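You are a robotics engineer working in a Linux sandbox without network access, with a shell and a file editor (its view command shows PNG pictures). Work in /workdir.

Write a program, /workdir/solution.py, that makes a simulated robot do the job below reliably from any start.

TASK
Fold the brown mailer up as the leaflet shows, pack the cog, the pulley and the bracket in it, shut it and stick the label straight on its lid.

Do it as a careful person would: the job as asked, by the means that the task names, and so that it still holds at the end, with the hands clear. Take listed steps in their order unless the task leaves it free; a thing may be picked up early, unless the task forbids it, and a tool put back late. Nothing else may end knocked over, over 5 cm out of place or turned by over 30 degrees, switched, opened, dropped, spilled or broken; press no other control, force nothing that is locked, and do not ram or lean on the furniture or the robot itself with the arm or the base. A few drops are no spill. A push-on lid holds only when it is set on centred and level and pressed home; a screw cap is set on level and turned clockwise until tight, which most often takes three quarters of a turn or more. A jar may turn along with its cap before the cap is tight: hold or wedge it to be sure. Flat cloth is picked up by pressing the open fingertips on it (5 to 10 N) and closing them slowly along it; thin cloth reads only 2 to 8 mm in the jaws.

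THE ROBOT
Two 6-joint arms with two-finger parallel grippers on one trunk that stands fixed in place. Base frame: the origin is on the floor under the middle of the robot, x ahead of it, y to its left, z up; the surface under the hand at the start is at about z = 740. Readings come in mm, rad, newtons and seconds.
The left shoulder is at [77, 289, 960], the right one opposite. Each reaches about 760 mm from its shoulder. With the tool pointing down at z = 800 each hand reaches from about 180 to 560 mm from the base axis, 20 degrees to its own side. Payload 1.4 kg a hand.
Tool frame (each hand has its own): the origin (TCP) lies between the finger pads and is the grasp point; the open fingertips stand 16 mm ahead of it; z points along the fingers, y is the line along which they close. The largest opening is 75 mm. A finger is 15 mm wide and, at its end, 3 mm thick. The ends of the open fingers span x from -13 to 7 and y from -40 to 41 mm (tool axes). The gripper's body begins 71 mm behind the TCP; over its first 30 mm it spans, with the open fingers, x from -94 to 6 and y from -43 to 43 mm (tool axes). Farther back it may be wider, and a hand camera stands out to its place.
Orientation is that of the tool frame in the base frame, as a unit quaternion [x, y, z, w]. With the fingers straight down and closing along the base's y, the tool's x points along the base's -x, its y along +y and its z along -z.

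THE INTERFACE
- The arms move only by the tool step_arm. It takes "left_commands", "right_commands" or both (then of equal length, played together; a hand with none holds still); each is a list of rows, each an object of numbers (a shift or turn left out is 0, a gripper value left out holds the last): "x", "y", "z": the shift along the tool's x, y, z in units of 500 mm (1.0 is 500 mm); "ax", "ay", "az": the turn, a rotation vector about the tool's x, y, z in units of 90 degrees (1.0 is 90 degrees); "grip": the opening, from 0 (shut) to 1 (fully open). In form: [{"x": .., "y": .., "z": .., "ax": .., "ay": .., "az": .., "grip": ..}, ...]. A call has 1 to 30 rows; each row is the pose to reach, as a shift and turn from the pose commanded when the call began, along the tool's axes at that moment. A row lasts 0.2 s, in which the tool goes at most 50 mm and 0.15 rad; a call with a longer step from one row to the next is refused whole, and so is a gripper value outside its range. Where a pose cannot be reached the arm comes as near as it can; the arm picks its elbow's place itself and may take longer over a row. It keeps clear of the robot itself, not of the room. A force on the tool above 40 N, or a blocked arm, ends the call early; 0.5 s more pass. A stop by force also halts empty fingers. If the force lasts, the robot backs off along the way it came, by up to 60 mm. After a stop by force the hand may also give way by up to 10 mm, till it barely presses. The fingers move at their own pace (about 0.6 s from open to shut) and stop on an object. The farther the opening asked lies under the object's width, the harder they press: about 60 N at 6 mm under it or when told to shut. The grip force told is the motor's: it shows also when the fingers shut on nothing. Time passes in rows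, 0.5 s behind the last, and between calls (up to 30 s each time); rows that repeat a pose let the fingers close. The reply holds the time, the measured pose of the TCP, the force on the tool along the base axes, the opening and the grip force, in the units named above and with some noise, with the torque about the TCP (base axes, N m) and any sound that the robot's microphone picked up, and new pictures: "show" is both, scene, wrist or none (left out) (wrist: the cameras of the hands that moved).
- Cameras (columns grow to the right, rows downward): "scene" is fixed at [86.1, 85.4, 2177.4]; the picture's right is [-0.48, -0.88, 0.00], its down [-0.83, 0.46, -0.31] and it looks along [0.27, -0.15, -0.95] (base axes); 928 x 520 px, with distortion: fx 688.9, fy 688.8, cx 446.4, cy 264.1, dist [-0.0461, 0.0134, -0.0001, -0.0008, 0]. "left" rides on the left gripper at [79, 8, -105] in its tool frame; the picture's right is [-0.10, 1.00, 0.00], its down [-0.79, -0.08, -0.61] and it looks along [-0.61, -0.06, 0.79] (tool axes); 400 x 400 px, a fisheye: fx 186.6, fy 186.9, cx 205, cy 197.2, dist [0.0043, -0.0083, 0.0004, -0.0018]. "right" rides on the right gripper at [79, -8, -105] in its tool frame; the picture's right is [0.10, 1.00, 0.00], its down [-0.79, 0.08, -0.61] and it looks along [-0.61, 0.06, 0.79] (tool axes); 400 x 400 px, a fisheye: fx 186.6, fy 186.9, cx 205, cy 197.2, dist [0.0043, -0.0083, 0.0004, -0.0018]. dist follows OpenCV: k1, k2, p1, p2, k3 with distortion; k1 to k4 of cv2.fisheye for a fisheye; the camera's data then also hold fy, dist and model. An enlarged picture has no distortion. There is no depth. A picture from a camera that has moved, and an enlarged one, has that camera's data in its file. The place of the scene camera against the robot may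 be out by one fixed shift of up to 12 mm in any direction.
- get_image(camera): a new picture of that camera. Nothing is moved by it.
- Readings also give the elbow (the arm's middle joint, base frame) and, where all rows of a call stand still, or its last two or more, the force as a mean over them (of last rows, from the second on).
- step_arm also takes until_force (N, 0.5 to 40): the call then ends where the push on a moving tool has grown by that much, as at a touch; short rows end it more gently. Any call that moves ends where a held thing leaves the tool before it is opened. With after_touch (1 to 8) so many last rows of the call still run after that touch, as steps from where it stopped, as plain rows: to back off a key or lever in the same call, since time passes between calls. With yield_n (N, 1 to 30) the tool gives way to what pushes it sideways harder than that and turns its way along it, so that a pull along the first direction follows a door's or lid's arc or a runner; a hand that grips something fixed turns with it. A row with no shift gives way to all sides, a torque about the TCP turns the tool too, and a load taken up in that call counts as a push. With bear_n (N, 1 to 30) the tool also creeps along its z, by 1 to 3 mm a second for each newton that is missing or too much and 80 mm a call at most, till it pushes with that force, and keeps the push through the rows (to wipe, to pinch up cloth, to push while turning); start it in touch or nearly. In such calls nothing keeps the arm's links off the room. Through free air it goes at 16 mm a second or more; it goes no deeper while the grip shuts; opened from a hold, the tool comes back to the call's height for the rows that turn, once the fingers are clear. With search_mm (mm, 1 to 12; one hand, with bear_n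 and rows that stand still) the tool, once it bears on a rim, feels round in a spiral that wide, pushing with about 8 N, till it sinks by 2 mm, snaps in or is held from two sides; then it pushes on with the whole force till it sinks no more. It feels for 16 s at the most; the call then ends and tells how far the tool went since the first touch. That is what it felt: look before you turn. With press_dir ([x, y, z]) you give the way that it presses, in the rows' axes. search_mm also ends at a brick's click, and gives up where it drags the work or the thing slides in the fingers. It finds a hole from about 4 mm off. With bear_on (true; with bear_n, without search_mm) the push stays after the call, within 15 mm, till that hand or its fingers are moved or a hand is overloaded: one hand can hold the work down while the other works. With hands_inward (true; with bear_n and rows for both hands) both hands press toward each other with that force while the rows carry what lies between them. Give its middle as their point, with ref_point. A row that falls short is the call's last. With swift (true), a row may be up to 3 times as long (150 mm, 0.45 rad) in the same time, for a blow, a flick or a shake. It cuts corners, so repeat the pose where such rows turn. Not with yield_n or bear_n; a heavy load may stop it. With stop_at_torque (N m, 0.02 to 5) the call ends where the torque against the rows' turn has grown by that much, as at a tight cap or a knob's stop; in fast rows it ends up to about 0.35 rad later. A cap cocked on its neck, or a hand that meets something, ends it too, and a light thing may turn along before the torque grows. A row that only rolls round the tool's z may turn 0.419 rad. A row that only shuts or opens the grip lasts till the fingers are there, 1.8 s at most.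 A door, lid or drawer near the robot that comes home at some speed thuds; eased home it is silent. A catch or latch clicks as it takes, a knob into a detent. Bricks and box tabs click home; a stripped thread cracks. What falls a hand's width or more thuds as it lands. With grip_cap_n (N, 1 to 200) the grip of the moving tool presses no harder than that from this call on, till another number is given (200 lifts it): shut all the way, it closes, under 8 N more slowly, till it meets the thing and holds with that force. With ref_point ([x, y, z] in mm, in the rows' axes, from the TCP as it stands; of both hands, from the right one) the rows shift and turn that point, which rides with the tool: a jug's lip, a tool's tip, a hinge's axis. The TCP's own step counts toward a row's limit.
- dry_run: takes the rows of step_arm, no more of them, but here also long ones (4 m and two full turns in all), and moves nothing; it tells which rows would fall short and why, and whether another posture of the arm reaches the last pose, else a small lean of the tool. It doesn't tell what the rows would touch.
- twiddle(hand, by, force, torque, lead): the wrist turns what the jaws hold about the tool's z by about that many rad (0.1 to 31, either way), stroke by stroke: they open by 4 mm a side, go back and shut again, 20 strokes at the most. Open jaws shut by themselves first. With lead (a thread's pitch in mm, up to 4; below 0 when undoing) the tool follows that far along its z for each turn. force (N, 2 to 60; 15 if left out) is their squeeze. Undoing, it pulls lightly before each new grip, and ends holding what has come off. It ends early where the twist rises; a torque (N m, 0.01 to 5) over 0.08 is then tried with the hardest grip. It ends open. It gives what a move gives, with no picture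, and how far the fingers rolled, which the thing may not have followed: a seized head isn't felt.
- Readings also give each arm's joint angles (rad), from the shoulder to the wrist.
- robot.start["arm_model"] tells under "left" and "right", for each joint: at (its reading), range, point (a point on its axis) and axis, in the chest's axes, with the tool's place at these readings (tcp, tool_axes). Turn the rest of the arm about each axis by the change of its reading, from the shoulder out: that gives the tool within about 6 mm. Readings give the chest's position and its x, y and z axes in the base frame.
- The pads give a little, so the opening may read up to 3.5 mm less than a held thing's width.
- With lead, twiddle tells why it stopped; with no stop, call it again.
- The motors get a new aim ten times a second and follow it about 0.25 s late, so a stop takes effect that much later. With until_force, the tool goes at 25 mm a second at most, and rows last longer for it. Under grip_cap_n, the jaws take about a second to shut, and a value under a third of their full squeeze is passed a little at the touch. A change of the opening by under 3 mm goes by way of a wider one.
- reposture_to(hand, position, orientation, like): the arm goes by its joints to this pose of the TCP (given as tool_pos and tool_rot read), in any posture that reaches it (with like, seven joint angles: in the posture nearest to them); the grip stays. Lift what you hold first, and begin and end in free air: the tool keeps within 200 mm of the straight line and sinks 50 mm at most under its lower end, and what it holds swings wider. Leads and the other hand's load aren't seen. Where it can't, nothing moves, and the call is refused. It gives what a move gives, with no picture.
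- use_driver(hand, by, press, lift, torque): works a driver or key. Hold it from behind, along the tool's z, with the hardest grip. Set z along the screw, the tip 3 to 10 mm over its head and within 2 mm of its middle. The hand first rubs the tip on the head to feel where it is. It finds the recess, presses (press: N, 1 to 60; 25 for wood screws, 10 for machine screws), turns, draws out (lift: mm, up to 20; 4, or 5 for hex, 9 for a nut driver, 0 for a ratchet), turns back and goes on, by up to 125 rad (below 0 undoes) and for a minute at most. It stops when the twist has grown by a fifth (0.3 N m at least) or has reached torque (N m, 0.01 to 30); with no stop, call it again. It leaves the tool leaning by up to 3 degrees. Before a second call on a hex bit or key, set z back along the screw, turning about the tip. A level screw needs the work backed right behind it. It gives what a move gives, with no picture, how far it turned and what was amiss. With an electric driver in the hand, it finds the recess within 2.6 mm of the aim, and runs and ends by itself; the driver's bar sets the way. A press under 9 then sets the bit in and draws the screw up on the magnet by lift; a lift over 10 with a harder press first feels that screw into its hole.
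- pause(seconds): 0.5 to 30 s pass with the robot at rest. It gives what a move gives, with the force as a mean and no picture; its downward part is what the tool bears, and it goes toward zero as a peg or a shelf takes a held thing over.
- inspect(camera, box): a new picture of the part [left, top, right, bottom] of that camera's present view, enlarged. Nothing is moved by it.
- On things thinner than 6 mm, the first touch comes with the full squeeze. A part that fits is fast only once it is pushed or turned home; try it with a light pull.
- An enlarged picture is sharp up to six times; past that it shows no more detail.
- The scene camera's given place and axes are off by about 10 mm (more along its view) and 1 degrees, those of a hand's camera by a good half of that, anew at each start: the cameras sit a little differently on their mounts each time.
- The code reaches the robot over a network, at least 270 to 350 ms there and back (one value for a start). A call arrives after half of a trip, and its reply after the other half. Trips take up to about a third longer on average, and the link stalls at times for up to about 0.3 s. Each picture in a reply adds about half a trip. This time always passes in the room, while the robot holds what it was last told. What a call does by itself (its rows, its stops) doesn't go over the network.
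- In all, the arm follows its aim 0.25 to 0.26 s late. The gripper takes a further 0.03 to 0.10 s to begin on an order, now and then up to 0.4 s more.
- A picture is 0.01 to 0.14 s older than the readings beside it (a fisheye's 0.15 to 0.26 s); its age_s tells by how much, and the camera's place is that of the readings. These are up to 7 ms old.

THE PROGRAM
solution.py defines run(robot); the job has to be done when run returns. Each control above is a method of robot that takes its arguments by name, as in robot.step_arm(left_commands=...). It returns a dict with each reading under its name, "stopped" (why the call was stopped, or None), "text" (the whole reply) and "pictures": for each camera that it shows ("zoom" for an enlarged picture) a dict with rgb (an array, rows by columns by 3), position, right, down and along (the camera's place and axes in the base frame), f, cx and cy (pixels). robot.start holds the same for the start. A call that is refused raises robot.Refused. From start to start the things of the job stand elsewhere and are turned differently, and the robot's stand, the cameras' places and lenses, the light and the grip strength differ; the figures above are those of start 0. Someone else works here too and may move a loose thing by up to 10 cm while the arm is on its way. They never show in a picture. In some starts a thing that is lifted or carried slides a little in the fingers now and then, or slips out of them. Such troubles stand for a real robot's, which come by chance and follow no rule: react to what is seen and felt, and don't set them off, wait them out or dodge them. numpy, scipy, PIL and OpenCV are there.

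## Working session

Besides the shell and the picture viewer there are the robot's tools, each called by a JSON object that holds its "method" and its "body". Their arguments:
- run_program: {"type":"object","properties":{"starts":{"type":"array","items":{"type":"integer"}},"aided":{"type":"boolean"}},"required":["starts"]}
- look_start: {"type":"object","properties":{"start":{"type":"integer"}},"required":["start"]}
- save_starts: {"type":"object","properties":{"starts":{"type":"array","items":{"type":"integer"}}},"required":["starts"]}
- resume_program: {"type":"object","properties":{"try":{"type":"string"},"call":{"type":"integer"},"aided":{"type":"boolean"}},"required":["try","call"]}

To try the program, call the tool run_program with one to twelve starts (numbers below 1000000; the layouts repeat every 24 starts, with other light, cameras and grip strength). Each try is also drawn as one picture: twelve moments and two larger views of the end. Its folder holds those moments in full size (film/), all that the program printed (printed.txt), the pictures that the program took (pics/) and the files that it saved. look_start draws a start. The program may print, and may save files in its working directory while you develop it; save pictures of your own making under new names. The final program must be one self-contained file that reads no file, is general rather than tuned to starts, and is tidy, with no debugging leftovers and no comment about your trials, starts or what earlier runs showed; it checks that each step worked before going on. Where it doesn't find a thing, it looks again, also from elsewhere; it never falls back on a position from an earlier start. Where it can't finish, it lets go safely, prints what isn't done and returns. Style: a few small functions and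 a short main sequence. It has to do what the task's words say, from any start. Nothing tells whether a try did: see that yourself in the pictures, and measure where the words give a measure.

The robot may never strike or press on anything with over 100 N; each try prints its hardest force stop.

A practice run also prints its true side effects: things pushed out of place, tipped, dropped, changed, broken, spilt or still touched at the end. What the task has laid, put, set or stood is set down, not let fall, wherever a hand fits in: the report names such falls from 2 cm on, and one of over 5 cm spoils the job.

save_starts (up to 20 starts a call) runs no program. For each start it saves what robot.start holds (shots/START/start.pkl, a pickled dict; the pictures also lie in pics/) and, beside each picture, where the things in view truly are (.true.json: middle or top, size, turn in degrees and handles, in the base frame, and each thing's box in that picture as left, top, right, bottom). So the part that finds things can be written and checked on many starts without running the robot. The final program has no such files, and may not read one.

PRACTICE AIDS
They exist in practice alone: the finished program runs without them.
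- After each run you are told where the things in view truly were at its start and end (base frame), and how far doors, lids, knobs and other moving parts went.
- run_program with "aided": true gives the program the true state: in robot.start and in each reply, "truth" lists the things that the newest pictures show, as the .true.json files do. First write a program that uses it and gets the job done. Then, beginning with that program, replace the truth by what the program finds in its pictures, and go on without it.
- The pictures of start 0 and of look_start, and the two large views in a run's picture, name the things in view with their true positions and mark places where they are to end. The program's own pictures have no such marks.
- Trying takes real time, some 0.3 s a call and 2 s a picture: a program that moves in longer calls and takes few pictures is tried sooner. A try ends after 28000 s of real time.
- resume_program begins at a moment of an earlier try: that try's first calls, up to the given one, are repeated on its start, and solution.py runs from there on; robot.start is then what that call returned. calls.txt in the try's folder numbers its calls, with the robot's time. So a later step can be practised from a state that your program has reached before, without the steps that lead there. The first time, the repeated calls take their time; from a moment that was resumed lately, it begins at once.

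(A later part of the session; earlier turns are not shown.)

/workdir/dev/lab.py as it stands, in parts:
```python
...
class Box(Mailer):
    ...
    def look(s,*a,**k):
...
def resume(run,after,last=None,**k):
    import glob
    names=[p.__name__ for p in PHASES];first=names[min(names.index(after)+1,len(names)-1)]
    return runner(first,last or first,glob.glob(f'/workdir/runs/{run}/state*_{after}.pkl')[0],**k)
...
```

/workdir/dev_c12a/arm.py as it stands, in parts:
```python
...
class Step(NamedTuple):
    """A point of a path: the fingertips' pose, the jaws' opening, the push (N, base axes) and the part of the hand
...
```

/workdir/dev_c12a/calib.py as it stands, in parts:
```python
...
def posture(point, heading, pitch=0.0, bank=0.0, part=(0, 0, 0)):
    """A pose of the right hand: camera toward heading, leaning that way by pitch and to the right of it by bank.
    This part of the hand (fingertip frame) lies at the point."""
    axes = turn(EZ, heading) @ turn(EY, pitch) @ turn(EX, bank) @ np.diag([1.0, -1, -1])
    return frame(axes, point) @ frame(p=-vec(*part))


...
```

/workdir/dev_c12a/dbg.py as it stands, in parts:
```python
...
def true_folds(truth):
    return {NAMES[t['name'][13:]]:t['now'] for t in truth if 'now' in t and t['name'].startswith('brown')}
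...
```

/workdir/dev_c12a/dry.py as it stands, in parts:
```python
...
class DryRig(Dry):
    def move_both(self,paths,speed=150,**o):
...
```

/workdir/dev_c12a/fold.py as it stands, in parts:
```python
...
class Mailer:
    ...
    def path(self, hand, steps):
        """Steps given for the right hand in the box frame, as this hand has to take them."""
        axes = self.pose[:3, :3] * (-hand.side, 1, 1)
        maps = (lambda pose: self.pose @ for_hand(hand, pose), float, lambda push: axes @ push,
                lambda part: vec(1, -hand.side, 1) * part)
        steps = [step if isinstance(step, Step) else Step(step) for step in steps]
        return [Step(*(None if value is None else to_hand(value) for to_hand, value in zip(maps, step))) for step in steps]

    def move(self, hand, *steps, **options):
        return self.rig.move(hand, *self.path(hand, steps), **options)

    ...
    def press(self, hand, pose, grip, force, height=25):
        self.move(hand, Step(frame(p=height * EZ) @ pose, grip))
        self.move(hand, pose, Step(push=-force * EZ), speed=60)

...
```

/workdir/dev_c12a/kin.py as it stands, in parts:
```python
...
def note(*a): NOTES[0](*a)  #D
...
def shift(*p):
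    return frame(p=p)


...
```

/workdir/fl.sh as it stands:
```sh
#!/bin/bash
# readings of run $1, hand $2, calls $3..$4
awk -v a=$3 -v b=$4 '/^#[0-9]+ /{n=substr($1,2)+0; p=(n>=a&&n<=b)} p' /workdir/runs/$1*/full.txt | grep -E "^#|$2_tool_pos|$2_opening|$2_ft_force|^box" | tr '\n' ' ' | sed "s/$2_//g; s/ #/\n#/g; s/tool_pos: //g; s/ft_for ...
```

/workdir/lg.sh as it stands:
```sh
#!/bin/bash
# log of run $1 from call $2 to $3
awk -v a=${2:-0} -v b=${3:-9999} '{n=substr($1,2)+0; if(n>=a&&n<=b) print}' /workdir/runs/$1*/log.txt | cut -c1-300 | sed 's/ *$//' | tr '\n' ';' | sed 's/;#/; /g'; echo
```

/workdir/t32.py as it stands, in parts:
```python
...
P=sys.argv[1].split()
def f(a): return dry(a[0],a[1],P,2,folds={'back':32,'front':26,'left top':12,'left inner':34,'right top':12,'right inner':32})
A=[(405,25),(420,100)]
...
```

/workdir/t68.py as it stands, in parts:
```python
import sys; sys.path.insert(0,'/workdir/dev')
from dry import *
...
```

{"method": "run_program", "body": {"starts": [996,997,998,999,1000,1001,1002,1003,1004,1005,1006,1007], "aided": true}}

```text
start 996: the program ran to its end; ended at 1150 s after 559 calls; force stops 0; side effects: none; picture: runs/101_start996/film.png
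truly, at the start (base frame, mm): brown mailer middle [514.0, -51.0, 741.0], turned 88.0 degrees; cog middle [449.0, 238.0, 748.0], turned 11.0 degrees; brown mailer inside top [510.0, -51.0, 743.0], turned 88.0 degrees; pulley middle [515.0, 289.0, 748.0], turned -12.0 degrees; bracket middle [366.0, 318.0, 748.0], turned 96.0 degrees; label middle [650.0, -249.0, 815.0], turned -82.0 degrees; brown mailer left inner wall middle [508.0, -252.0, 741.0], turned to -0.0 degrees (shut 90.0, open 0.0); brown mailer left wall top middle [509.0, -216.0, 741.0], turned to -0.0 degrees (shut 90.0, open 0.0); brown mailer left lid wing middle [342.0, -153.0, 741.0], turned to 0.0 degrees (shut 90.0, open 0.0); brown mailer left back ear middle [427.0, -161.0, 741.0], turned to 0.0 degrees (shut 90.0, open 0.0); brown mailer left outer wall middle [510.0, -178.0, 741.0], turned to -0.0 degrees (shut 90.0, open 0.0)
truly, at the end (base frame, mm): brown mailer middle [404.0, 32.0, 741.0], turned -88.0 degrees; cog middle [406.0, -15.0, 751.0], turned 16.0 degrees; brown mailer inside top [408.0, 32.0, 743.0], turned -88.0 degrees; pulley middle [434.0, 28.0, 751.0], turned -8.0 degrees; bracket middle [393.0, 73.0, 751.0], turned 101.0 degrees; label middle [406.0, 9.0, 809.0], turned -88.0 degrees
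truly, parts that move: brown mailer left inner wall turns from 90 (shut) to 0 (open) degrees: -0 at the start, -0.1 to 115.6 on the way, 90.4 at the end; brown mailer left wall top turns from 90 (shut) to 0 (open) degrees: -0 at the start, -0 to 93.4 on the way, 89 at the end; brown mailer left lid wing turns from 90 (shut) to 0 (open) degrees: 0 at the start, -1.4 to 165.8 on the way, 89.1 at the end; brown mailer left back ear turns from 90 (shut) to 0 (open) degrees: 0 at the start, -6.6 to 148.6 on the way, 89.5 at the end; brown mailer left outer wall turns from 90 (shut) to 0 (open) degrees: -0 at the start, -1 to 90.1 on the way, 89.6 at the end; brown mailer right back ear turns from 90 (shut) to 0 (open) degrees: 0 at the start, -18.4 to 144 on the way, 89.5 at the end; brown mailer right wall top turns from 90 (shut) to 0 (open) degrees: -0 at the start, -0 to 91.2 on the way, 86.9 at the end; brown mailer right inner wall turns from 90 (shut) to 0 (open) degrees: -0 at the start, -0.2 to 118.2 on the way, 92.5 at the end

start 997: the program ran to its end; ended at 1090 s after 552 calls; force stops 0; side effects: none; picture: runs/101_start997/film.png
truly, at the start (base frame, mm): brown mailer middle [449.0, 54.0, 741.0], turned 170.0 degrees; cog middle [214.0, 297.0, 748.0], turned -83.0 degrees; brown mailer inside top [448.0, 50.0, 743.0], turned 170.0 degrees; pulley middle [497.0, 253.0, 748.0], turned 46.0 degrees; bracket middle [240.0, 381.0, 748.0], turned 137.0 degrees; label middle [438.0, -410.0, 815.0], turned -90.0 degrees; brown mailer right back ear middle [324.0, -10.0, 741.0], turned to 0.0 degrees (shut 90.0, open 0.0); brown mailer right front ear middle [353.0, 156.0, 741.0], turned to -0.0 degrees (shut 90.0, open 0.0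); brown mailer right lid wing middle [315.0, -94.0, 741.0], turned to 0.0 degrees (shut 90.0, open 0.0); brown mailer right wall top middle [287.0, 82.0, 741.0], turned to -0.0 degrees (shut 90.0, open 0.0); brown mailer right outer wall middle [323.0, 76.0, 741.0], turned to -0.0 degrees (shut 90.0, open 0.0); brown mailer right inner wall middle [251.0, 89.0, 741.0], turned to -0.0 degrees (shut 90.0, open 0.0); brown mailer front wall middle [464.0, 138.0, 741.0], turned to 0.0 degrees (shut 90.0, open 0.0); brown mailer back wall middle [434.0, -31.0, 741.0], turned to -0.0 degrees (shut 90.0, open 0.0); brown mailer lid middle [420.0, -113.0, 741.0], turned to -0.0 degrees (shut 90.0, open 0.0); brown mailer tuck flap middle [406.0, -192.0, 741.0], turned to -0.0 degrees (shut 90.0, open 0.0)
truly, at the end (base frame, mm): brown mailer middle [402.0, 36.0, 741.0], turned -89.0 degrees; brown mailer inside top [406.0, 36.0, 743.0], turned -89.0 degrees; pulley middle [432.0, 35.0, 751.0], turned 46.0 degrees; bracket middle [393.0, 81.0, 751.0], turned 104.0 degrees; label middle [404.0, 14.0, 809.0], turned -88.0 degrees; label feeder middle [481.0, -410.0, 777.0], turned -90.0 degrees
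truly, parts that move: brown mailer right back ear turns from 90 (shut) to 0 (open) degrees: 0 at the start, -17.1 to 148.9 on the way, 89.5 at the end; brown mailer right front ear turns from 90 (shut) to 0 (open) degrees: -0 at the start, -31.6 to 172 on the way, 89.5 at the end; brown mailer right lid wing turns from 90 (shut) to 0 (open) degrees: 0 at the start, -1.4 to 166.4 on the way, 94.5 at the end; brown mailer right wall top turns from 90 (shut) to 0 (open) degrees: -0 at the start, -0.1 to 91.1 on the way, 87.7 at the end; brown mailer right outer wall turns from 90 (shut) to 0 (open) degrees: -0 at the start, -0.1 to 90.3 on the way, 89.6 at the end; brown mailer right inner wall turns from 90 (shut) to 0 (open) degrees: -0 at the start, -0.1 to 121.4 on the way, 91.7 at the end; brown mailer front wall turns from 90 (shut) to 0 (open) degrees: 0 at the start, 0 to 148.6 on the way, 89.1 at the end; brown mailer back wall turns from 90 (shut) to 0 (open) degrees: -0 at the start, -2.2 to 145.3 on the way, 91.1 at the end

start 998: the program ran to its end; ended at 1110 s after 545 calls; force stops 0; side effects: none; picture: runs/101_start998/film.png
truly, at the start (base frame, mm): brown mailer middle [342.0, 29.0, 741.0], turned -108.0 degrees; cog middle [511.0, 156.0, 748.0], turned -55.0 degrees; brown mailer inside top [346.0, 28.0, 743.0], turned -108.0 degrees; pulley middle [432.0, 298.0, 748.0], turned 138.0 degrees; bracket middle [541.0, 264.0, 748.0], turned -125.0 degrees; label middle [510.0, -414.0, 815.0], turned -96.0 degrees; brown mailer right front ear middle [227.0, -51.0, 741.0], turned to -0.0 degrees (shut 90.0, open 0.0); brown mailer left wall top middle [395.0, 186.0, 741.0], turned to -0.0 degrees (shut 90.0, open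 0.0); brown mailer left outer wall middle [383.0, 150.0, 741.0], turned to -0.0 degrees (shut 90.0, open 0.0); brown mailer left front ear middle [298.0, 163.0, 741.0], turned to -0.0 degrees (shut 90.0, open 0.0); brown mailer right outer wall middle [302.0, -92.0, 741.0], turned to -0.0 degrees (shut 90.0, open 0.0); brown mailer left inner wall middle [406.0, 220.0, 741.0], turned to -0.0 degrees (shut 90.0, open 0.0); brown mailer right wall top middle [290.0, -127.0, 741.0], turned to -0.0 degrees (shut 90.0, open 0.0); brown mailer front wall middle [262.0, 56.0, 741.0], turned to 0.0 degrees (shut 90.0, open 0.0); brown mailer right inner wall middle [279.0, -162.0, 741.0], turned to -0.0 degrees (shut 90.0, open 0.0); brown mailer left back ear middle [458.0, 110.0, 741.0], turned to 0.0 degrees (shut 90.0, open 0.0)
truly, at the end (base frame, mm): brown mailer middle [398.0, 26.0, 741.0], turned -89.0 degrees; cog middle [402.0, -19.0, 751.0], turned -46.0 degrees; brown mailer inside top [402.0, 26.0, 743.0], turned -89.0 degrees; pulley middle [427.0, 26.0, 751.0], turned 133.0 degrees; bracket middle [409.0, 75.0, 751.0], turned -78.0 degrees; label middle [400.0, 7.0, 809.0], turned -89.0 degrees; label feeder middle [552.0, -419.0, 777.0], turned -96.0 degrees
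truly, parts that move: brown mailer right front ear turns from 90 (shut) to 0 (open) degrees: -0 at the start, -31.8 to 172 on the way, 89.5 at the end; brown mailer left wall top turns from 90 (shut) to 0 (open) degrees: -0 at the start, -0 to 94.2 on the way, 89 at the end; brown mailer left outer wall turns from 90 (shut) to 0 (open) degrees: -0 at the start, -1.4 to 90.2 on the way, 89.6 at the end; brown mailer left front ear turns from 90 (shut) to 0 (open) degrees: -0 at the start, -31.8 to 172 on the way, 89.4 at the end; brown mailer right outer wall turns from 90 (shut) to 0 (open) degrees: -0 at the start, -0.1 to 90.4 on the way, 89.6 at the end; brown mailer left inner wall turns from 90 (shut) to 0 (open) degrees: -0 at the start, -0 to 118.7 on the way, 90.4 at the end; brown mailer right wall top turns from 90 (shut) to 0 (open) degrees: -0 at the start, -0 to 90.1 on the way, 85.8 at the end; brown mailer front wall turns from 90 (shut) to 0 (open) degrees: 0 at the start, 0 to 148.7 on the way, 87.4 at the end

start 999: the program ran to its end; ended at 412 s after 276 calls; force stops 0; side effects: none; picture: runs/101_start999/film.png
truly, at the start (base frame, mm): brown mailer middle [440.0, 84.0, 741.0], turned 75.0 degrees; cog middle [484.0, 491.0, 748.0], turned 59.0 degrees; brown mailer inside top [437.0, 85.0, 743.0], turned 75.0 degrees; pulley middle [593.0, 281.0, 748.0], turned 159.0 degrees; bracket middle [434.0, 369.0, 748.0], turned -175.0 degrees; label middle [543.0, -345.0, 815.0], turned -90.0 degrees; brown mailer left back ear middle [329.0, -2.0, 741.0], turned to 0.0 degrees (shut 90.0, open 0.0); brown mailer left lid wing middle [249.0, 26.0, 741.0], turned to 0.0 degrees (shut 90.0, open 0.0); brown mailer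 left wall top middle [397.0, -75.0, 741.0], turned to -0.0 degrees (shut 90.0, open 0.0); brown mailer left outer wall middle [406.0, -39.0, 741.0], turned to -0.0 degrees (shut 90.0, open 0.0); brown mailer left inner wall middle [387.0, -110.0, 741.0], turned to -0.0 degrees (shut 90.0, open 0.0); brown mailer lid middle [277.0, 129.0, 741.0], turned to -0.0 degrees (shut 90.0, open 0.0); brown mailer back wall middle [358.0, 107.0, 741.0], turned to -0.0 degrees (shut 90.0, open 0.0); brown mailer tuck flap middle [200.0, 151.0, 741.0], turned to -0.0 degrees (shut 90.0, open 0.0); brown mailer left front ear middle [491.0, -47.0, 741.0], turned to -0.0 degrees (shut 90.0, open 0.0); brown mailer front wall middle [523.0, 62.0, 741.0], turned to 0.0 degrees (shut 90.0, open 0.0)
truly, at the end (base frame, mm): brown mailer middle [393.0, 22.0, 742.0], turned -90.0 degrees; cog middle [484.0, 491.0, 748.0], turned 59.0 degrees; brown mailer inside top [397.0, 22.0, 743.0], turned -90.0 degrees; pulley middle [637.0, 371.0, 748.0], turned 166.0 degrees; bracket middle [442.0, 409.0, 748.0], turned -163.0 degrees; label middle [543.0, -345.0, 815.0], turned -90.0 degrees; brown mailer left inner wall middle [395.0, 220.0, 756.0], turned to 23.7 degrees (shut 90.0, open 0.0); brown mailer left outer wall middle [394.0, 150.0, 741.0], turned to -0.0 degrees (shut 90.0, open 0.0); brown mailer left wall top middle [394.0, 187.0, 742.0], turned to 2.6 degrees (shut 90.0, open 0.0); brown mailer left back ear middle [478.0, 134.0, 742.0], turned to 0.1 degrees (shut 90.0, open 0.0); brown mailer left front ear middle [310.0, 135.0, 742.0], turned to 0.4 degrees (shut 90.0, open 0.0); brown mailer back wall middle [479.0, 22.0, 742.0], turned to 0.0 degrees (shut 90.0, open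 0.0); brown mailer front wall middle [308.0, 23.0, 742.0], turned to 0.2 degrees (shut 90.0, open 0.0); brown mailer left lid wing middle [563.0, 128.0, 742.0], turned to 0.4 degrees (shut 90.0, open 0.0); brown mailer lid middle [563.0, 21.0, 742.0], turned to -0.0 degrees (shut 90.0, open 0.0); brown mailer right back ear middle [477.0, -91.0, 742.0], turned to 0.4 degrees (shut 90.0, open 0.0)
truly, parts that move: brown mailer left back ear turns from 90 (shut) to 0 (open) degrees: 0 at the start, 0 to 0.5 on the way, 0.1 at the end; brown mailer left lid wing turns from 90 (shut) to 0 (open) degrees: 0 at the start, 0 to 0.5 on the way, 0.4 at the end; brown mailer left wall top turns from 90 (shut) to 0 (open) degrees: -0 at the start, -0 to 17.2 on the way, 2.6 at the end; brown mailer left outer wall turns from 90 (shut) to 0 (open) degrees: -0 at the start, -0.1 to 0.1 on the way, -0 at the end; brown mailer left inner wall turns from 90 (shut) to 0 (open) degrees: -0 at the start, -0.4 to 33 on the way, 23.7 at the end; brown mailer lid turns from 90 (shut) to 0 (open) degrees: -0 at the start, -0 to 0.1 on the way, -0 at the end; brown mailer back wall turns from 90 (shut) to 0 (open) degrees: -0 at the start, -0.1 to -0 on the way, 0 at the end; brown mailer tuck flap turns from 90 (shut) to 0 (open) degrees: -0 at the start, -0 to 0.3 on the way, 0.3 at the end

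start 1000: the program ran to its end; ended at 1033 s after 533 calls; force stops 0; side effects: none; picture: runs/101_start1000/film.png
truly, at the start (base frame, mm): brown mailer middle [458.0, 58.0, 741.0], turned -92.0 degrees; cog middle [418.0, 403.0, 748.0], turned 28.0 degrees; brown mailer inside top [462.0, 58.0, 743.0], turned -92.0 degrees; pulley middle [625.0, 269.0, 748.0], turned -12.0 degrees; bracket middle [310.0, 348.0, 748.0], turned 162.0 degrees; label middle [567.0, -311.0, 815.0], turned -91.0 degrees; brown mailer right front ear middle [371.0, -51.0, 741.0], turned to -0.0 degrees (shut 90.0, open 0.0); brown mailer left inner wall middle [465.0, 259.0, 741.0], turned to -0.0 degrees (shut 90.0, open 0.0); brown mailer front wall middle [373.0, 61.0, 741.0], turned to 0.0 degrees (shut 90.0, open 0.0); brown mailer left wall top middle [464.0, 223.0, 741.0], turned to -0.0 degrees (shut 90.0, open 0.0); brown mailer left front ear middle [378.0, 174.0, 741.0], turned to -0.0 degrees (shut 90.0, open 0.0); brown mailer left outer wall middle [463.0, 186.0, 741.0], turned to -0.0 degrees (shut 90.0, open 0.0); brown mailer right outer wall middle [454.0, -69.0, 741.0], turned to -0.0 degrees (shut 90.0, open 0.0); brown mailer right wall top middle [453.0, -106.0, 741.0], turned to -0.0 degrees (shut 90.0, open 0.0); brown mailer right inner wall middle [452.0, -143.0, 741.0], turned to -0.0 degrees (shut 90.0, open 0.0); brown mailer left back ear middle [546.0, 168.0, 741.0], turned to 0.0 degrees (shut 90.0, open 0.0)
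truly, at the end (base frame, mm): brown mailer middle [412.0, 89.0, 741.0], turned -89.0 degrees; cog middle [414.0, 46.0, 751.0], turned 48.0 degrees; brown mailer inside top [416.0, 89.0, 743.0], turned -89.0 degrees; pulley middle [442.0, 94.0, 751.0], turned -2.0 degrees; label middle [412.0, 65.0, 809.0], turned -90.0 degrees
truly, parts that move: brown mailer right front ear turns from 90 (shut) to 0 (open) degrees: -0 at the start, -30.6 to 172 on the way, 89.4 at the end; brown mailer left inner wall turns from 90 (shut) to 0 (open) degrees: -0 at the start, -0 to 121.1 on the way, 88.7 at the end; brown mailer front wall turns from 90 (shut) to 0 (open) degrees: 0 at the start, -0.1 to 148.3 on the way, 86.4 at the end; brown mailer left wall top turns from 90 (shut) to 0 (open) degrees: -0 at the start, -0 to 94.9 on the way, 90.7 at the end; brown mailer left front ear turns from 90 (shut) to 0 (open) degrees: -0 at the start, -30.6 to 172 on the way, 89.4 at the end; brown mailer left outer wall turns from 90 (shut) to 0 (open) degrees: -0 at the start, -0.1 to 90.3 on the way, 89.6 at the end; brown mailer right outer wall turns from 90 (shut) to 0 (open) degrees: -0 at the start, -0.1 to 90.2 on the way, 89.6 at the end; brown mailer right wall top turns from 90 (shut) to 0 (open) degrees: -0 at the start, -0 to 92.4 on the way, 89.2 at the end

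start 1001: the program ran to its end; ended at 1138 s after 581 calls; force stops 0; side effects: none; picture: runs/101_start1001/film.png
truly, at the start (base frame, mm): brown mailer middle [487.0, -11.0, 741.0], turned 135.0 degrees; cog middle [646.0, 313.0, 748.0], turned 61.0 degrees; brown mailer inside top [484.0, -14.0, 743.0], turned 135.0 degrees; pulley middle [651.0, 72.0, 748.0], turned -144.0 degrees; bracket middle [528.0, 234.0, 748.0], turned 118.0 degrees; label middle [559.0, -288.0, 815.0], turned -113.0 degrees; brown mailer right lid wing middle [292.0, -55.0, 741.0], turned to 0.0 degrees (shut 90.0, open 0.0); brown mailer lid middle [367.0, -131.0, 741.0], turned to -0.0 degrees (shut 90.0, open 0.0); brown mailer tuck flap middle [310.0, -188.0, 741.0], turned to -0.0 degrees (shut 90.0, open 0.0); brown mailer right back ear middle [348.0, 9.0, 741.0], turned to 0.0 degrees (shut 90.0, open 0.0); brown mailer back wall middle [426.0, -72.0, 741.0], turned to -0.0 degrees (shut 90.0, open 0.0); brown mailer left lid wing middle [443.0, -206.0, 741.0], turned to 0.0 degrees (shut 90.0, open 0.0); brown mailer right outer wall middle [397.0, 79.0, 741.0], turned to -0.0 degrees (shut 90.0, open 0.0); brown mailer left back ear middle [507.0, -150.0, 741.0], turned to 0.0 degrees (shut 90.0, open 0.0); brown mailer right wall top middle [370.0, 105.0, 741.0], turned to -0.0 degrees (shut 90.0, open 0.0); brown mailer right inner wall middle [345.0, 131.0, 741.0], turned to -0.0 degrees (shut 90.0, open 0.0)
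truly, at the end (base frame, mm): brown mailer middle [410.0, 99.0, 741.0], turned -90.0 degrees; cog middle [413.0, 55.0, 751.0], turned 47.0 degrees; brown mailer inside top [414.0, 99.0, 743.0], turned -90.0 degrees; pulley middle [441.0, 95.0, 751.0], turned -126.0 degrees; bracket middle [405.0, 141.0, 751.0], turned 97.0 degrees; label middle [409.0, 81.0, 809.0], turned -91.0 degrees
truly, parts that move: brown mailer right lid wing turns from 90 (shut) to 0 (open) degrees: 0 at the start, -0.7 to 165.3 on the way, 89.1 at the end; brown mailer lid turns from 90 (shut) to 0 (open) degrees: -0 at the start, -1.8 to 91.7 on the way, 91.5 at the end; brown mailer tuck flap turns from 90 (shut) to 0 (open) degrees: -0 at the start, -0.4 to 120.7 on the way, 88 at the end; brown mailer right back ear turns from 90 (shut) to 0 (open) degrees: 0 at the start, -16.8 to 154.8 on the way, 89.5 at the end; brown mailer back wall turns from 90 (shut) to 0 (open) degrees: -0 at the start, -0.3 to 144.8 on the way, 91.1 at the end; brown mailer left lid wing turns from 90 (shut) to 0 (open) degrees: 0 at the start, -1.8 to 166 on the way, 89.1 at the end; brown mailer right outer wall turns from 90 (shut) to 0 (open) degrees: -0 at the start, -0.1 to 90.4 on the way, 89.6 at the end; brown mailer left back ear turns from 90 (shut) to 0 (open) degrees: 0 at the start, -6.1 to 152.9 on the way, 89.5 at the end

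start 1002: the program ran to its end; ended at 1123 s after 541 calls; force stops 1, the hardest at 40 N; side effects: none; picture: runs/101_start1002/film.png
truly, at the start (base frame, mm): brown mailer middle [351.0, -29.0, 741.0], turned -117.0 degrees; cog middle [558.0, 113.0, 748.0], turned 124.0 degrees; brown mailer inside top [355.0, -31.0, 743.0], turned -117.0 degrees; pulley middle [380.0, 403.0, 748.0], turned -40.0 degrees; bracket middle [302.0, 190.0, 748.0], turned 40.0 degrees; label middle [412.0, -425.0, 815.0], turned -112.0 degrees; brown mailer left front ear middle [327.0, 109.0, 741.0], turned to -0.0 degrees (shut 90.0, open 0.0); brown mailer right outer wall middle [294.0, -143.0, 741.0], turned to -0.0 degrees (shut 90.0, open 0.0); brown mailer right back ear middle [376.0, -168.0, 741.0], turned to 0.0 degrees (shut 90.0, open 0.0); brown mailer right wall top middle [277.0, -177.0, 741.0], turned to -0.0 degrees (shut 90.0, open 0.0); brown mailer right front ear middle [226.0, -92.0, 741.0], turned to -0.0 degrees (shut 90.0, open 0.0); brown mailer back wall middle [428.0, -68.0, 741.0], turned to -0.0 degrees (shut 90.0, open 0.0); brown mailer front wall middle [275.0, 9.0, 741.0], turned to 0.0 degrees (shut 90.0, open 0.0); brown mailer left outer wall middle [409.0, 85.0, 741.0], turned to -0.0 degrees (shut 90.0, open 0.0); brown mailer left wall top middle [426.0, 118.0, 741.0], turned to -0.0 degrees (shut 90.0, open 0.0); brown mailer right inner wall middle [261.0, -209.0, 741.0], turned to -0.0 degrees (shut 90.0, open 0.0)
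truly, at the end (base frame, mm): brown mailer middle [409.0, 30.0, 741.0], turned -89.0 degrees; cog middle [411.0, -13.0, 751.0], turned 135.0 degrees; brown mailer inside top [413.0, 30.0, 743.0], turned -89.0 degrees; pulley middle [436.0, 39.0, 751.0], turned -53.0 degrees; bracket middle [398.0, 70.0, 751.0], turned 104.0 degrees; label middle [411.0, 6.0, 809.0], turned -89.0 degrees; label feeder middle [452.0, -441.0, 777.0], turned -112.0 degrees
truly, parts that move: brown mailer left front ear turns from 90 (shut) to 0 (open) degrees: -0 at the start, -28.4 to 172 on the way, 89.4 at the end; brown mailer right outer wall turns from 90 (shut) to 0 (open) degrees: -0 at the start, -0.1 to 90.2 on the way, 89.6 at the end; brown mailer right back ear turns from 90 (shut) to 0 (open) degrees: 0 at the start, -18.1 to 147.5 on the way, 89.5 at the end; brown mailer right wall top turns from 90 (shut) to 0 (open) degrees: -0 at the start, -0 to 91.7 on the way, 87.6 at the end; brown mailer right front ear turns from 90 (shut) to 0 (open) degrees: -0 at the start, -28.4 to 172 on the way, 89.6 at the end; brown mailer back wall turns from 90 (shut) to 0 (open) degrees: -0 at the start, -0.3 to 145.2 on the way, 91.1 at the end; brown mailer front wall turns from 90 (shut) to 0 (open) degrees: 0 at the start, 0 to 147.8 on the way, 87.9 at the end; brown mailer left outer wall turns from 90 (shut) to 0 (open) degrees: -0 at the start, -0.1 to 90.3 on the way, 89.6 at the end

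start 1003: the program ran to its end; ended at 1155 s after 579 calls; force stops 0; side effects: none; picture: runs/101_start1003/film.png
truly, at the start (base frame, mm): brown mailer middle [437.0, 35.0, 741.0], turned 114.0 degrees; cog middle [518.0, 377.0, 748.0], turned 43.0 degrees; brown mailer inside top [434.0, 33.0, 743.0], turned 114.0 degrees; pulley middle [558.0, 257.0, 748.0], turned 147.0 degrees; bracket middle [497.0, 275.0, 748.0], turned 88.0 degrees; label middle [416.0, -362.0, 815.0], turned -84.0 degrees; brown mailer lid middle [282.0, -33.0, 741.0], turned to -0.0 degrees (shut 90.0, open 0.0); brown mailer tuck flap middle [208.0, -65.0, 741.0], turned to -0.0 degrees (shut 90.0, open 0.0); brown mailer left lid wing middle [325.0, -130.0, 741.0], turned to 0.0 degrees (shut 90.0, open 0.0); brown mailer back wall middle [359.0, 1.0, 741.0], turned to -0.0 degrees (shut 90.0, open 0.0); brown mailer right lid wing middle [240.0, 66.0, 741.0], turned to 0.0 degrees (shut 90.0, open 0.0); brown mailer left back ear middle [405.0, -102.0, 741.0], turned to 0.0 degrees (shut 90.0, open 0.0); brown mailer right back ear middle [315.0, 105.0, 741.0], turned to 0.0 degrees (shut 90.0, open 0.0); brown mailer left outer wall middle [488.0, -82.0, 741.0], turned to -0.0 degrees (shut 90.0, open 0.0); brown mailer left wall top middle [503.0, -116.0, 741.0], turned to -0.0 degrees (shut 90.0, open 0.0); brown mailer right outer wall middle [386.0, 152.0, 741.0], turned to -0.0 degrees (shut 90.0, open 0.0)
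truly, at the end (base frame, mm): brown mailer middle [405.0, 55.0, 741.0], turned -91.0 degrees; cog middle [407.0, 8.0, 751.0], turned 16.0 degrees; brown mailer inside top [409.0, 55.0, 743.0], turned -91.0 degrees; pulley middle [435.0, 49.0, 751.0], turned 153.0 degrees; bracket middle [397.0, 98.0, 751.0], turned 99.0 degrees; label middle [404.0, 34.0, 809.0], turned -91.0 degrees; label feeder middle [459.0, -357.0, 777.0], turned -84.0 degrees
truly, parts that move: brown mailer lid turns from 90 (shut) to 0 (open) degrees: -0 at the start, -2.6 to 92 on the way, 91.5 at the end; brown mailer tuck flap turns from 90 (shut) to 0 (open) degrees: -0 at the start, -0.1 to 121.5 on the way, 88 at the end; brown mailer left lid wing turns from 90 (shut) to 0 (open) degrees: 0 at the start, -1.5 to 166.1 on the way, 89.1 at the end; brown mailer back wall turns from 90 (shut) to 0 (open) degrees: -0 at the start, -0.4 to 144.7 on the way, 91.1 at the end; brown mailer right lid wing turns from 90 (shut) to 0 (open) degrees: 0 at the start, -0.7 to 166.5 on the way, 90.8 at the end; brown mailer left back ear turns from 90 (shut) to 0 (open) degrees: 0 at the start, -6.1 to 151.9 on the way, 89.5 at the end; brown mailer right back ear turns from 90 (shut) to 0 (open) degrees: 0 at the start, -17.2 to 152.6 on the way, 89.5 at the end; brown mailer left outer wall turns from 90 (shut) to 0 (open) degrees: -0 at the start, -0.2 to 90.3 on the way, 89.6 at the end

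start 1004: the program ran to its end; ended at 1096 s after 550 calls; force stops 0; side effects: none; picture: runs/101_start1004/film.png
truly, at the start (base frame, mm): brown mailer middle [525.0, 20.0, 742.0], turned 123.0 degrees; cog middle [507.0, 291.0, 748.0], turned 149.0 degrees; brown mailer inside top [522.0, 17.0, 743.0], turned 123.0 degrees; pulley middle [298.0, 190.0, 748.0], turned -169.0 degrees; bracket middle [283.0, 410.0, 748.0], turned 4.0 degrees; label middle [344.0, -419.0, 815.0], turned -116.0 degrees; brown mailer tuck flap middle [315.0, -115.0, 742.0], turned to -0.0 degrees (shut 90.0, open 0.0); brown mailer right inner wall middle [417.0, 189.0, 742.0], turned to 0.0 degrees (shut 90.0, open 0.0); brown mailer right lid wing middle [325.0, 19.0, 742.0], turned to 0.1 degrees (shut 90.0, open 0.0); brown mailer lid middle [382.0, -72.0, 742.0], turned to 0.0 degrees (shut 90.0, open 0.0); brown mailer right wall top middle [437.0, 159.0, 741.0], turned to 0.0 degrees (shut 90.0, open 0.0); brown mailer right outer wall middle [457.0, 127.0, 741.0], turned to -0.0 degrees (shut 90.0, open 0.0); brown mailer right back ear middle [394.0, 69.0, 742.0], turned to -0.0 degrees (shut 90.0, open 0.0); brown mailer back wall middle [453.0, -26.0, 741.0], turned to 0.0 degrees (shut 90.0, open 0.0); brown mailer left lid wing middle [440.0, -161.0, 742.0], turned to 0.0 degrees (shut 90.0, open 0.0); brown mailer right front ear middle [536.0, 160.0, 742.0], turned to -0.0 degrees (shut 90.0, open 0.0)
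truly, at the end (base frame, mm): brown mailer middle [403.0, 27.0, 741.0], turned -89.0 degrees; cog middle [407.0, -15.0, 751.0], turned 138.0 degrees; brown mailer inside top [407.0, 27.0, 743.0], turned -89.0 degrees; pulley middle [434.0, 24.0, 751.0], turned -137.0 degrees; label middle [405.0, 8.0, 809.0], turned -90.0 degrees; label feeder middle [383.0, -438.0, 777.0], turned -116.0 degrees
truly, parts that move: brown mailer tuck flap turns from 90 (shut) to 0 (open) degrees: -0 at the start, -0 to 120.5 on the way, 88.1 at the end; brown mailer right inner wall turns from 90 (shut) to 0 (open) degrees: 0 at the start, -0.1 to 121.9 on the way, 92.7 at the end; brown mailer right lid wing turns from 90 (shut) to 0 (open) degrees: 0.1 at the start, -1.5 to 166.7 on the way, 89.1 at the end; brown mailer lid turns from 90 (shut) to 0 (open) degrees: 0 at the start, -2.9 to 91.5 on the way, 91.5 at the end; brown mailer right wall top turns from 90 (shut) to 0 (open) degrees: 0 at the start, 0 to 90.9 on the way, 86.7 at the end; brown mailer right outer wall turns from 90 (shut) to 0 (open) degrees: -0 at the start, -0.1 to 90.2 on the way, 89.6 at the end; brown mailer right back ear turns from 90 (shut) to 0 (open) degrees: -0 at the start, -17 to 149.6 on the way, 89.5 at the end; brown mailer back wall turns from 90 (shut) to 0 (open) degrees: 0 at the start, -0.5 to 145.1 on the way, 91.1 at the end

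start 1005: the program ran to its end; ended at 1030 s after 525 calls; force stops 0; side effects: none; picture: runs/101_start1005/film.png
truly, at the start (base frame, mm): brown mailer middle [497.0, -53.0, 741.0], turned 11.0 degrees; cog middle [587.0, 398.0, 748.0], turned -176.0 degrees; brown mailer inside top [496.0, -49.0, 743.0], turned 11.0 degrees; pulley middle [577.0, 224.0, 748.0], turned 125.0 degrees; bracket middle [421.0, 369.0, 748.0], turned -121.0 degrees; label middle [545.0, -365.0, 815.0], turned -92.0 degrees; label feeder middle [588.0, -367.0, 777.0], turned -92.0 degrees; brown mailer left front ear middle [402.0, -157.0, 741.0], turned to -0.0 degrees (shut 90.0, open 0.0); brown mailer tuck flap middle [451.0, 192.0, 741.0], turned to -0.0 degrees (shut 90.0, open 0.0); brown mailer front wall middle [513.0, -137.0, 741.0], turned to 0.0 degrees (shut 90.0, open 0.0)
truly, at the end (base frame, mm): brown mailer middle [400.0, 42.0, 741.0], turned -89.0 degrees; cog middle [405.0, -1.0, 751.0], turned -169.0 degrees; brown mailer inside top [404.0, 42.0, 743.0], turned -89.0 degrees; pulley middle [429.0, 43.0, 751.0], turned 141.0 degrees; bracket middle [418.0, 85.0, 751.0], turned -83.0 degrees; label middle [401.0, 20.0, 809.0], turned -89.0 degrees
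truly, parts that move: brown mailer left front ear turns from 90 (shut) to 0 (open) degrees: -0 at the start, -30.8 to 172 on the way, 89.4 at the end; brown mailer tuck flap turns from 90 (shut) to 0 (open) degrees: -0 at the start, -0.3 to 121 on the way, 87.6 at the end; brown mailer front wall turns from 90 (shut) to 0 (open) degrees: 0 at the start, 0 to 148.4 on the way, 87.6 at the end; brown mailer lid turns from 90 (shut) to 0 (open) degrees: -0 at the start, -2.3 to 92.3 on the way, 91.9 at the end; brown mailer left lid wing turns from 90 (shut) to 0 (open) degrees: 0 at the start, -1.5 to 166.9 on the way, 89.1 at the end; brown mailer back wall turns from 90 (shut) to 0 (open) degrees: -0 at the start, -0.3 to 145.4 on the way, 90.7 at the end; brown mailer left back ear turns from 90 (shut) to 0 (open) degrees: 0 at the start, -6.8 to 155.4 on the way, 89.5 at the end; brown mailer right lid wing turns from 90 (shut) to 0 (open) degrees: 0 at the start, 0 to 165.8 on the way, 89.1 at the end

start 1006: the program ran to its end; ended at 1077 s after 550 calls; force stops 0; side effects: none; picture: runs/101_start1006/film.png
truly, at the start (base frame, mm): brown mailer middle [536.0, 82.0, 741.0], turned 143.0 degrees; cog middle [551.0, 510.0, 748.0], turned 37.0 degrees; brown mailer inside top [534.0, 79.0, 743.0], turned 143.0 degrees; pulley middle [325.0, 352.0, 748.0], turned -128.0 degrees; bracket middle [612.0, 414.0, 748.0], turned 67.0 degrees; label middle [538.0, -260.0, 815.0], turned -90.0 degrees; brown mailer right lid wing middle [349.0, 10.0, 741.0], turned to 0.0 degrees (shut 90.0, open 0.0); brown mailer right inner wall middle [374.0, 202.0, 741.0], turned to -0.0 degrees (shut 90.0, open 0.0); brown mailer tuck flap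 middle [387.0, -119.0, 741.0], turned to -0.0 degrees (shut 90.0, open 0.0); brown mailer right wall top middle [404.0, 180.0, 741.0], turned to -0.0 degrees (shut 90.0, open 0.0); brown mailer lid middle [435.0, -54.0, 741.0], turned to -0.0 degrees (shut 90.0, open 0.0); brown mailer right back ear middle [395.0, 82.0, 741.0], turned to 0.0 degrees (shut 90.0, open 0.0); brown mailer right outer wall middle [434.0, 158.0, 741.0], turned to -0.0 degrees (shut 90.0, open 0.0); brown mailer back wall middle [485.0, 13.0, 741.0], turned to -0.0 degrees (shut 90.0, open 0.0); brown mailer right front ear middle [496.0, 216.0, 741.0], turned to -0.0 degrees (shut 90.0, open 0.0); brown mailer left lid wing middle [521.0, -118.0, 741.0], turned to 0.0 degrees (shut 90.0, open 0.0)
truly, at the end (base frame, mm): brown mailer middle [381.0, 128.0, 741.0], turned -90.0 degrees; cog middle [385.0, 83.0, 751.0], turned 12.0 degrees; brown mailer inside top [385.0, 128.0, 743.0], turned -90.0 degrees; bracket middle [370.0, 172.0, 751.0], turned 98.0 degrees; label middle [374.0, 106.0, 809.0], turned -90.0 degrees; brown mailer left wall top middle [381.0, 218.0, 809.0], turned to 90.6 degrees (shut 90.0, open 0.0); brown mailer left front ear middle [349.0, 219.0, 776.0], turned to 89.4 degrees (shut 90.0, open 0.0); brown mailer left outer wall middle [381.0, 222.0, 776.0], turned to 89.6 degrees (shut 90.0, open 0.0)
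truly, parts that move: brown mailer right lid wing turns from 90 (shut) to 0 (open) degrees: 0 at the start, 0 to 166.3 on the way, 93.5 at the end; brown mailer right inner wall turns from 90 (shut) to 0 (open) degrees: -0 at the start, -0.1 to 114.1 on the way, 91.7 at the end; brown mailer tuck flap turns from 90 (shut) to 0 (open) degrees: -0 at the start, -1.7 to 118.6 on the way, 87.4 at the end; brown mailer right wall top turns from 90 (shut) to 0 (open) degrees: -0 at the start, -0.1 to 89.9 on the way, 87.7 at the end; brown mailer lid turns from 90 (shut) to 0 (open) degrees: -0 at the start, -1.5 to 92.6 on the way, 92.1 at the end; brown mailer right back ear turns from 90 (shut) to 0 (open) degrees: 0 at the start, -19.8 to 146 on the way, 89.5 at the end; brown mailer right outer wall turns from 90 (shut) to 0 (open) degrees: -0 at the start, -0.1 to 90.4 on the way, 89.6 at the end; brown mailer back wall turns from 90 (shut) to 0 (open) degrees: -0 at the start, -0.2 to 145 on the way, 90.6 at the end

start 1007: the program ran to its end; ended at 1085 s after 542 calls; force stops 0; side effects: none; picture: runs/101_start1007/film.png
truly, at the start (base frame, mm): brown mailer middle [361.0, -120.0, 741.0], turned -79.0 degrees; cog middle [357.0, 314.0, 748.0], turned -80.0 degrees; brown mailer inside top [365.0, -120.0, 743.0], turned -79.0 degrees; pulley middle [433.0, 158.0, 748.0], turned 104.0 degrees; bracket middle [540.0, 93.0, 748.0], turned -122.0 degrees; label middle [369.0, -443.0, 815.0], turned -100.0 degrees; brown mailer right front ear middle [299.0, -247.0, 741.0], turned to -0.0 degrees (shut 90.0, open 0.0); brown mailer right outer wall middle [385.0, -246.0, 741.0], turned to -0.0 degrees (shut 90.0, open 0.0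); brown mailer front wall middle [277.0, -136.0, 741.0], turned to 0.0 degrees (shut 90.0, open 0.0); brown mailer right wall top middle [392.0, -282.0, 741.0], turned to -0.0 degrees (shut 90.0, open 0.0); brown mailer right back ear middle [464.0, -215.0, 741.0], turned to 0.0 degrees (shut 90.0, open 0.0); brown mailer right inner wall middle [398.0, -318.0, 741.0], turned to -0.0 degrees (shut 90.0, open 0.0); brown mailer back wall middle [445.0, -104.0, 741.0], turned to -0.0 degrees (shut 90.0, open 0.0); brown mailer left front ear middle [257.0, -26.0, 741.0], turned to -0.0 degrees (shut 90.0, open 0.0); brown mailer left outer wall middle [337.0, 5.0, 741.0], turned to -0.0 degrees (shut 90.0, open 0.0); brown mailer right lid wing middle [547.0, -194.0, 741.0], turned to 0.0 degrees (shut 90.0, open 0.0)
truly, at the end (base frame, mm): brown mailer middle [402.0, 32.0, 741.0], turned -89.0 degrees; cog middle [408.0, -13.0, 751.0], turned -93.0 degrees; brown mailer inside top [406.0, 32.0, 743.0], turned -89.0 degrees; pulley middle [432.0, 30.0, 751.0], turned 122.0 degrees; bracket middle [420.0, 78.0, 751.0], turned -80.0 degrees; label middle [404.0, 11.0, 809.0], turned -89.0 degrees; label feeder middle [412.0, -450.0, 777.0], turned -100.0 degrees
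truly, parts that move: brown mailer right front ear turns from 90 (shut) to 0 (open) degrees: -0 at the start, -28.2 to 172 on the way, 89.5 at the end; brown mailer right outer wall turns from 90 (shut) to 0 (open) degrees: -0 at the start, -0.1 to 90.4 on the way, 89.6 at the end; brown mailer front wall turns from 90 (shut) to 0 (open) degrees: 0 at the start, 0 to 147.8 on the way, 83.6 at the end; brown mailer right wall top turns from 90 (shut) to 0 (open) degrees: -0 at the start, -0 to 89.9 on the way, 86.4 at the end; brown mailer right back ear turns from 90 (shut) to 0 (open) degrees: 0 at the start, -17.8 to 150.5 on the way, 89.5 at the end; brown mailer right inner wall turns from 90 (shut) to 0 (open) degrees: -0 at the start, -0.1 to 119.8 on the way, 93 at the end; brown mailer back wall turns from 90 (shut) to 0 (open) degrees: -0 at the start, -0.3 to 145.3 on the way, 91.1 at the end; brown mailer left front ear turns from 90 (shut) to 0 (open) degrees: -0 at the start, -28.2 to 172 on the way, 89.4 at the end
```

```bash
cd /workdir; ./lg.sh 101_start999 170; grep -h "STOP" runs/101_start1002/log.txt | grep -v "left the tool" | cut -c1-200; grep -c "is_shut" runs/101_*/log.txt | tr '\n' ' '
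```

```text
#222 calibrated (12 12) 1.14 3.2; 222 G (-15 3.8 0.2); 226 found bracket (-3.9 -2.6 2.8) 0.86; 226 == lay_out; 229 crease_walls   0.75; 233 lift_flap; 243 start_walls RI=32 RT=12; 247 lift_flap; 254 lift_flap; 258 lift_flap; 265 lift_flap; 269 lift_flap; 276 lift_flap LI=24 LT=3  !LI-24; 276 FAIL main:47 crease_walls steps:88 start_walls steps:37 lift_flap arm:27 attempts arm.Failed: the left flap does not come up;
#502 STOP row 14 (right hand): the force on the tool passed its limit at 40 N
runs/101_start1000/log.txt:1 runs/101_start1001/log.txt:1 runs/101_start1002/log.txt:1 runs/101_start1003/log.txt:1 runs/101_start1004/log.txt:1 runs/101_start1005/log.txt:1 runs/101_start1006/log.txt:1 runs/101_start1007/log.txt:1 runs/101_start996/log.txt:1 runs/101_start997/log.txt:1 runs/101_start998/log.txt:1 runs/101_start999/log.txt:0 
```

```bash
cd /workdir; ./fl.sh 101_start999 left 244 276 170; ./lg.sh 101_start1002 495 520; ./fl.sh 101_start1002 right 499 505 200
```

```text
#244 {13, 'right_commands': 13} [392.5, 238.4, 847.5] F [-1.9, -0.2, 0.0] o 50.5 box[393, 21, 742] -90 t0 
#245 {'right_commands': 5} [392.7, 238.1, 847.6] F [1.3, -0.8, -0.2] o 50.5 box[393, 21, 742] -90 t0 
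#246 {'right_commands': 7} [392.8, 238.0, 847.7] F [0.4, -0.1, 0.2] o 50.5 box[393, 21, 741] -90 t0 
#248 {3} [394.6, 240.5, 782.1] F [0.3, -0.6, -0.2] o 50.5 box[393, 21, 741] -90 t0 
#249 {5} [392.6, 234.0, 759.2] F [-1.1, 0.7, 1.2] o 50.5 box[393, 21, 741] -90 t0 
#250 {3, 'right_commands': 3} [392.7, 226.6, 760.0] F [-3.5, 9.2, 2.8] o 51.2 box[393, 21, 741] -90 t0 
#251 {10} [392.0, 193.8, 816.1] F [-0.6, -0.1, 0.1] o 32.3 box[393, 21, 741] -90 t0 LT=1
#252 {9, 'right_commands': 9} [393.5, 202.5, 807.2] F [-0.8, -0.3, -0.1] o 0.0 box[393, 21, 741] -90 t0 LT=1
#253 {'right_commands': 7} [393.6, 202.5, 807.2] F [-0.3, 0.5, -0.9] o 0.0 box[393, 22, 742] -90 t0 LT=1
#255 {5, 'right_commands': 5} [393.9, 239.2, 848.4] F [-0.5, -0.2, 0.3] o 50.5 box[393, 22, 742] -90 t0 LT=1
#256 {'right_commands': 5} [393.8, 239.0, 848.5] F [0.4, 0.4, 0.0] o 50.5 box[393, 22, 742] -90 t0 LT=1
#257 {'right_commands': 7} [393.9, 239.0, 848.6] F [-0.4, 0.2, -0.5] o 50.5 box[393, 22, 741] -90 t0 LT=1
#259 {3} [392.8, 242.1, 780.8] F [0.6, -0.6, 1.0] o 50.5 box[393, 22, 741] -90 t0 LT=1
#260 {5} [393.5, 237.3, 759.1] F [2.5, 1.6, -0.2] o 50.5 box[393, 22, 741] -90 t0 LT=1
#261 {3, 'right_commands': 3} [393.3, 227.2, 760.1] F [-0.2, 7.8, 1.6] o 51.2 box[393, 22, 741] -90 t0 LT=1
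#262 {10} [391.5, 195.8, 815.3] F [0.4, -0.4, -0.7] o 32.3 box[393, 21, 741] -90 t0 
#263 {9, 'right_commands': 9} [393.8, 202.2, 806.0] F [0.1, -1.5, -1.0] o 0.0 box[393, 21, 741] -90 t0 
#264 {'right_commands': 7} [393.7, 202.2, 806.0] F [1.4, -0.6, -0.7] o 0.0 box[393, 22, 742] -90 t0 
#266 {5, 'right_commands': 5} [393.3, 238.6, 848.8] F [0.1, 0.2, 0.4] o 49.8 box[393, 22, 742] -90 t0 
#267 {'right_commands': 5} [393.4, 238.6, 848.9] F [-1.0, 0.3, -0.7] o 49.8 box[393, 22, 742] -90 t0 
#268 {'right_commands': 7} [393.5, 238.5, 849.0] F [-0.2, 0.8, -0.6] o 49.8 box[393, 22, 741] -90 t0 
#270 {3} [394.2, 241.8, 782.0] F [0.0, -0.4, 0.5] o 49.8 box[393, 22, 741] -90 t0 
#271 {5} [393.1, 235.5, 759.0] F [0.2, 1.5, 2.0] o 49.8 box[393, 22, 741] -90 t0 
#272 {3, 'right_commands': 3} [393.0, 227.9, 760.1] F [1.5, 8.3, 1.7] o 50.5 box[393, 22, 741] -90 t0 
#273 {10} [392.8, 213.3, 814.5] F [0.4, 3.3, 1.2] o 33.0 box[393, 22, 741] -90 t0 LI=33 LT=17
#274 {9, 'right_commands': 9} [396.4, 206.4, 809.0] F [-0.5, 0.7, 0.6] o 0.0 box[393, 22, 741] -90 t0 LI=24 LT=3
#275 {'right_commands': 7} [396.3, 206.2, 809.1] F [0.1, -0.3, 0.8] o 0.0 box[393, 22, 742] -90 t0 LI=24 LT=3
#496 found label (1 3.5 0.6) 0.98; 496 label way 55 15 -90 0.45; 501 close look ((2.6 1.5 0.1) -0.2 1) 0.99; 502 STOP row 14 (right hand): the force on the tool passed its limit at 40 N; 510 in hand ((-0.8 1.6) 0) 0.93; 511 lay_label   !lid-6;
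#499 {2} [346.2, -420.2, 869.9] F [0.5, 0.1, 1.4] o 44.2 box[409, 29, 741] -89 t0 RBE=90 RFE=90 RI=92 RO=90 RT=88 RW=94
#500 pause {'seconds': 0.5} [346.0, -420.4, 869.9] F [0.5, -0.4, 1.2] o 44.2 box[409, 29, 741] -89 t0 RBE=90 RFE=90 RI=92 RO=90 RT=88 RW=94
#502 {16} [380.0, -419.7, 849.5] F [-1.3, -1.2, -0.7] o 0.0 box[409, 29, 741] -89 t0 lid=91 RBE=90 RFE=90 RI=92 RO=90 RT=88 RW=94
#503 {'left_commands': 1, 1} [379.3, -421.7, 848.7] F [-6.4, 3.9, 9.5] o 0.0 box[409, 29, 741] -89 t0 lid=91 RBE=90 RFE=90 RI=92 RO=90 RT=88 RW=94
#504 reposture_to {'hand': 'left', 'position': [202.05804248593478, 562.3827981174031, 1001.067653967035], 'orientation': [-0.020915732784888317, 0.9996758258569063, 0.01051039966798972, -0.0100153291
#505 {2} [379.3, -421.6, 848.7] F [-5.9, 2.9, 8.6] o 0.0 box[409, 29, 741] -89 t0 lid=91 RBE=90 RFE=90 RI=92 RO=90 RT=88 RW=94 
```

```bash
cd /workdir; grep -c " lift_flap" runs/09[0-4]*/log.txt runs/101*/log.txt | cut -d: -f2 | tr '\n' ' '; cat > solution.py <<'E'
import sys; sys.path.insert(0,'/workdir/dev')
from lab import *
def extra(box):
    hand,helper=box.rig.hands
    box.look(right_top=12,right_inner=32)
    box.move_both({hand: [Step(posture((220, 0, 90), -90), 50)], helper: [Step(shift(120, 0, 90) @ FLAP_HOLD, 0)]})
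    box.press(helper, FLAP_HOLD, 0, 14)
    box.look()
    for down,bank,force,y in ((2,-6,9,0),(2,-6,9,0),(5,-6,9,0),(2,-14,9,0),(2,0,9,0),(2,-6,12,0),(2,-6,9,25),(5,-14,12,0),(2,-6,9,0),(5,-6,9,0),(2,-14,9,0),(2,-6,12,0),(2,-6,9,0)):
        R=69.5-3*(y>0)
        def edge(angle, radius, push=FREE):
            return Step(posture(arc((166, y, 0), radius, angle, EX), -90, 0, bank, (0, -25, 0)), 50, push)
        box.move(hand, edge(15, 82))
        box.move(hand, edge(0, 77), edge(0, 77, -down * EZ), edge(0, R, -down * EZ), speed=40)
        box.move_both({hand: [Step(push=(-force, 0, -down))], helper: [Step(push=(4-force, 0, -7-force))]}, speed=40)
        d=(hand.pose-hand.goal)[:3,3];f=hand.force
        rising = [edge(a, R, -arc(FREE, force * min(1, (75 - a) / 40), max(0, a - 10), EX)) for a in (5,13,21)]
        box.move(hand, *rising, speed=60)
        tf=true_folds(box.S.truth)
        note('try',down,bank,force,y,d,f,tf['left inner']+tf['left top'])
        box.move_both({hand:[edge(21,85)],helper:[Step(push=-15*EZ)]})
run=resume('101_start999','lay_out',extra=extra,sync=True)
E
python -c "import solution"
```

```text
2 2 2 0 2 4 4 0 6 2 2 4 2 2 2 2 2 2 4 2 2 2 0 0 2 0 4 4 2 2 6 4 2 4 2 2 4 4 2 2 2 2 2 2 2 8 
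```

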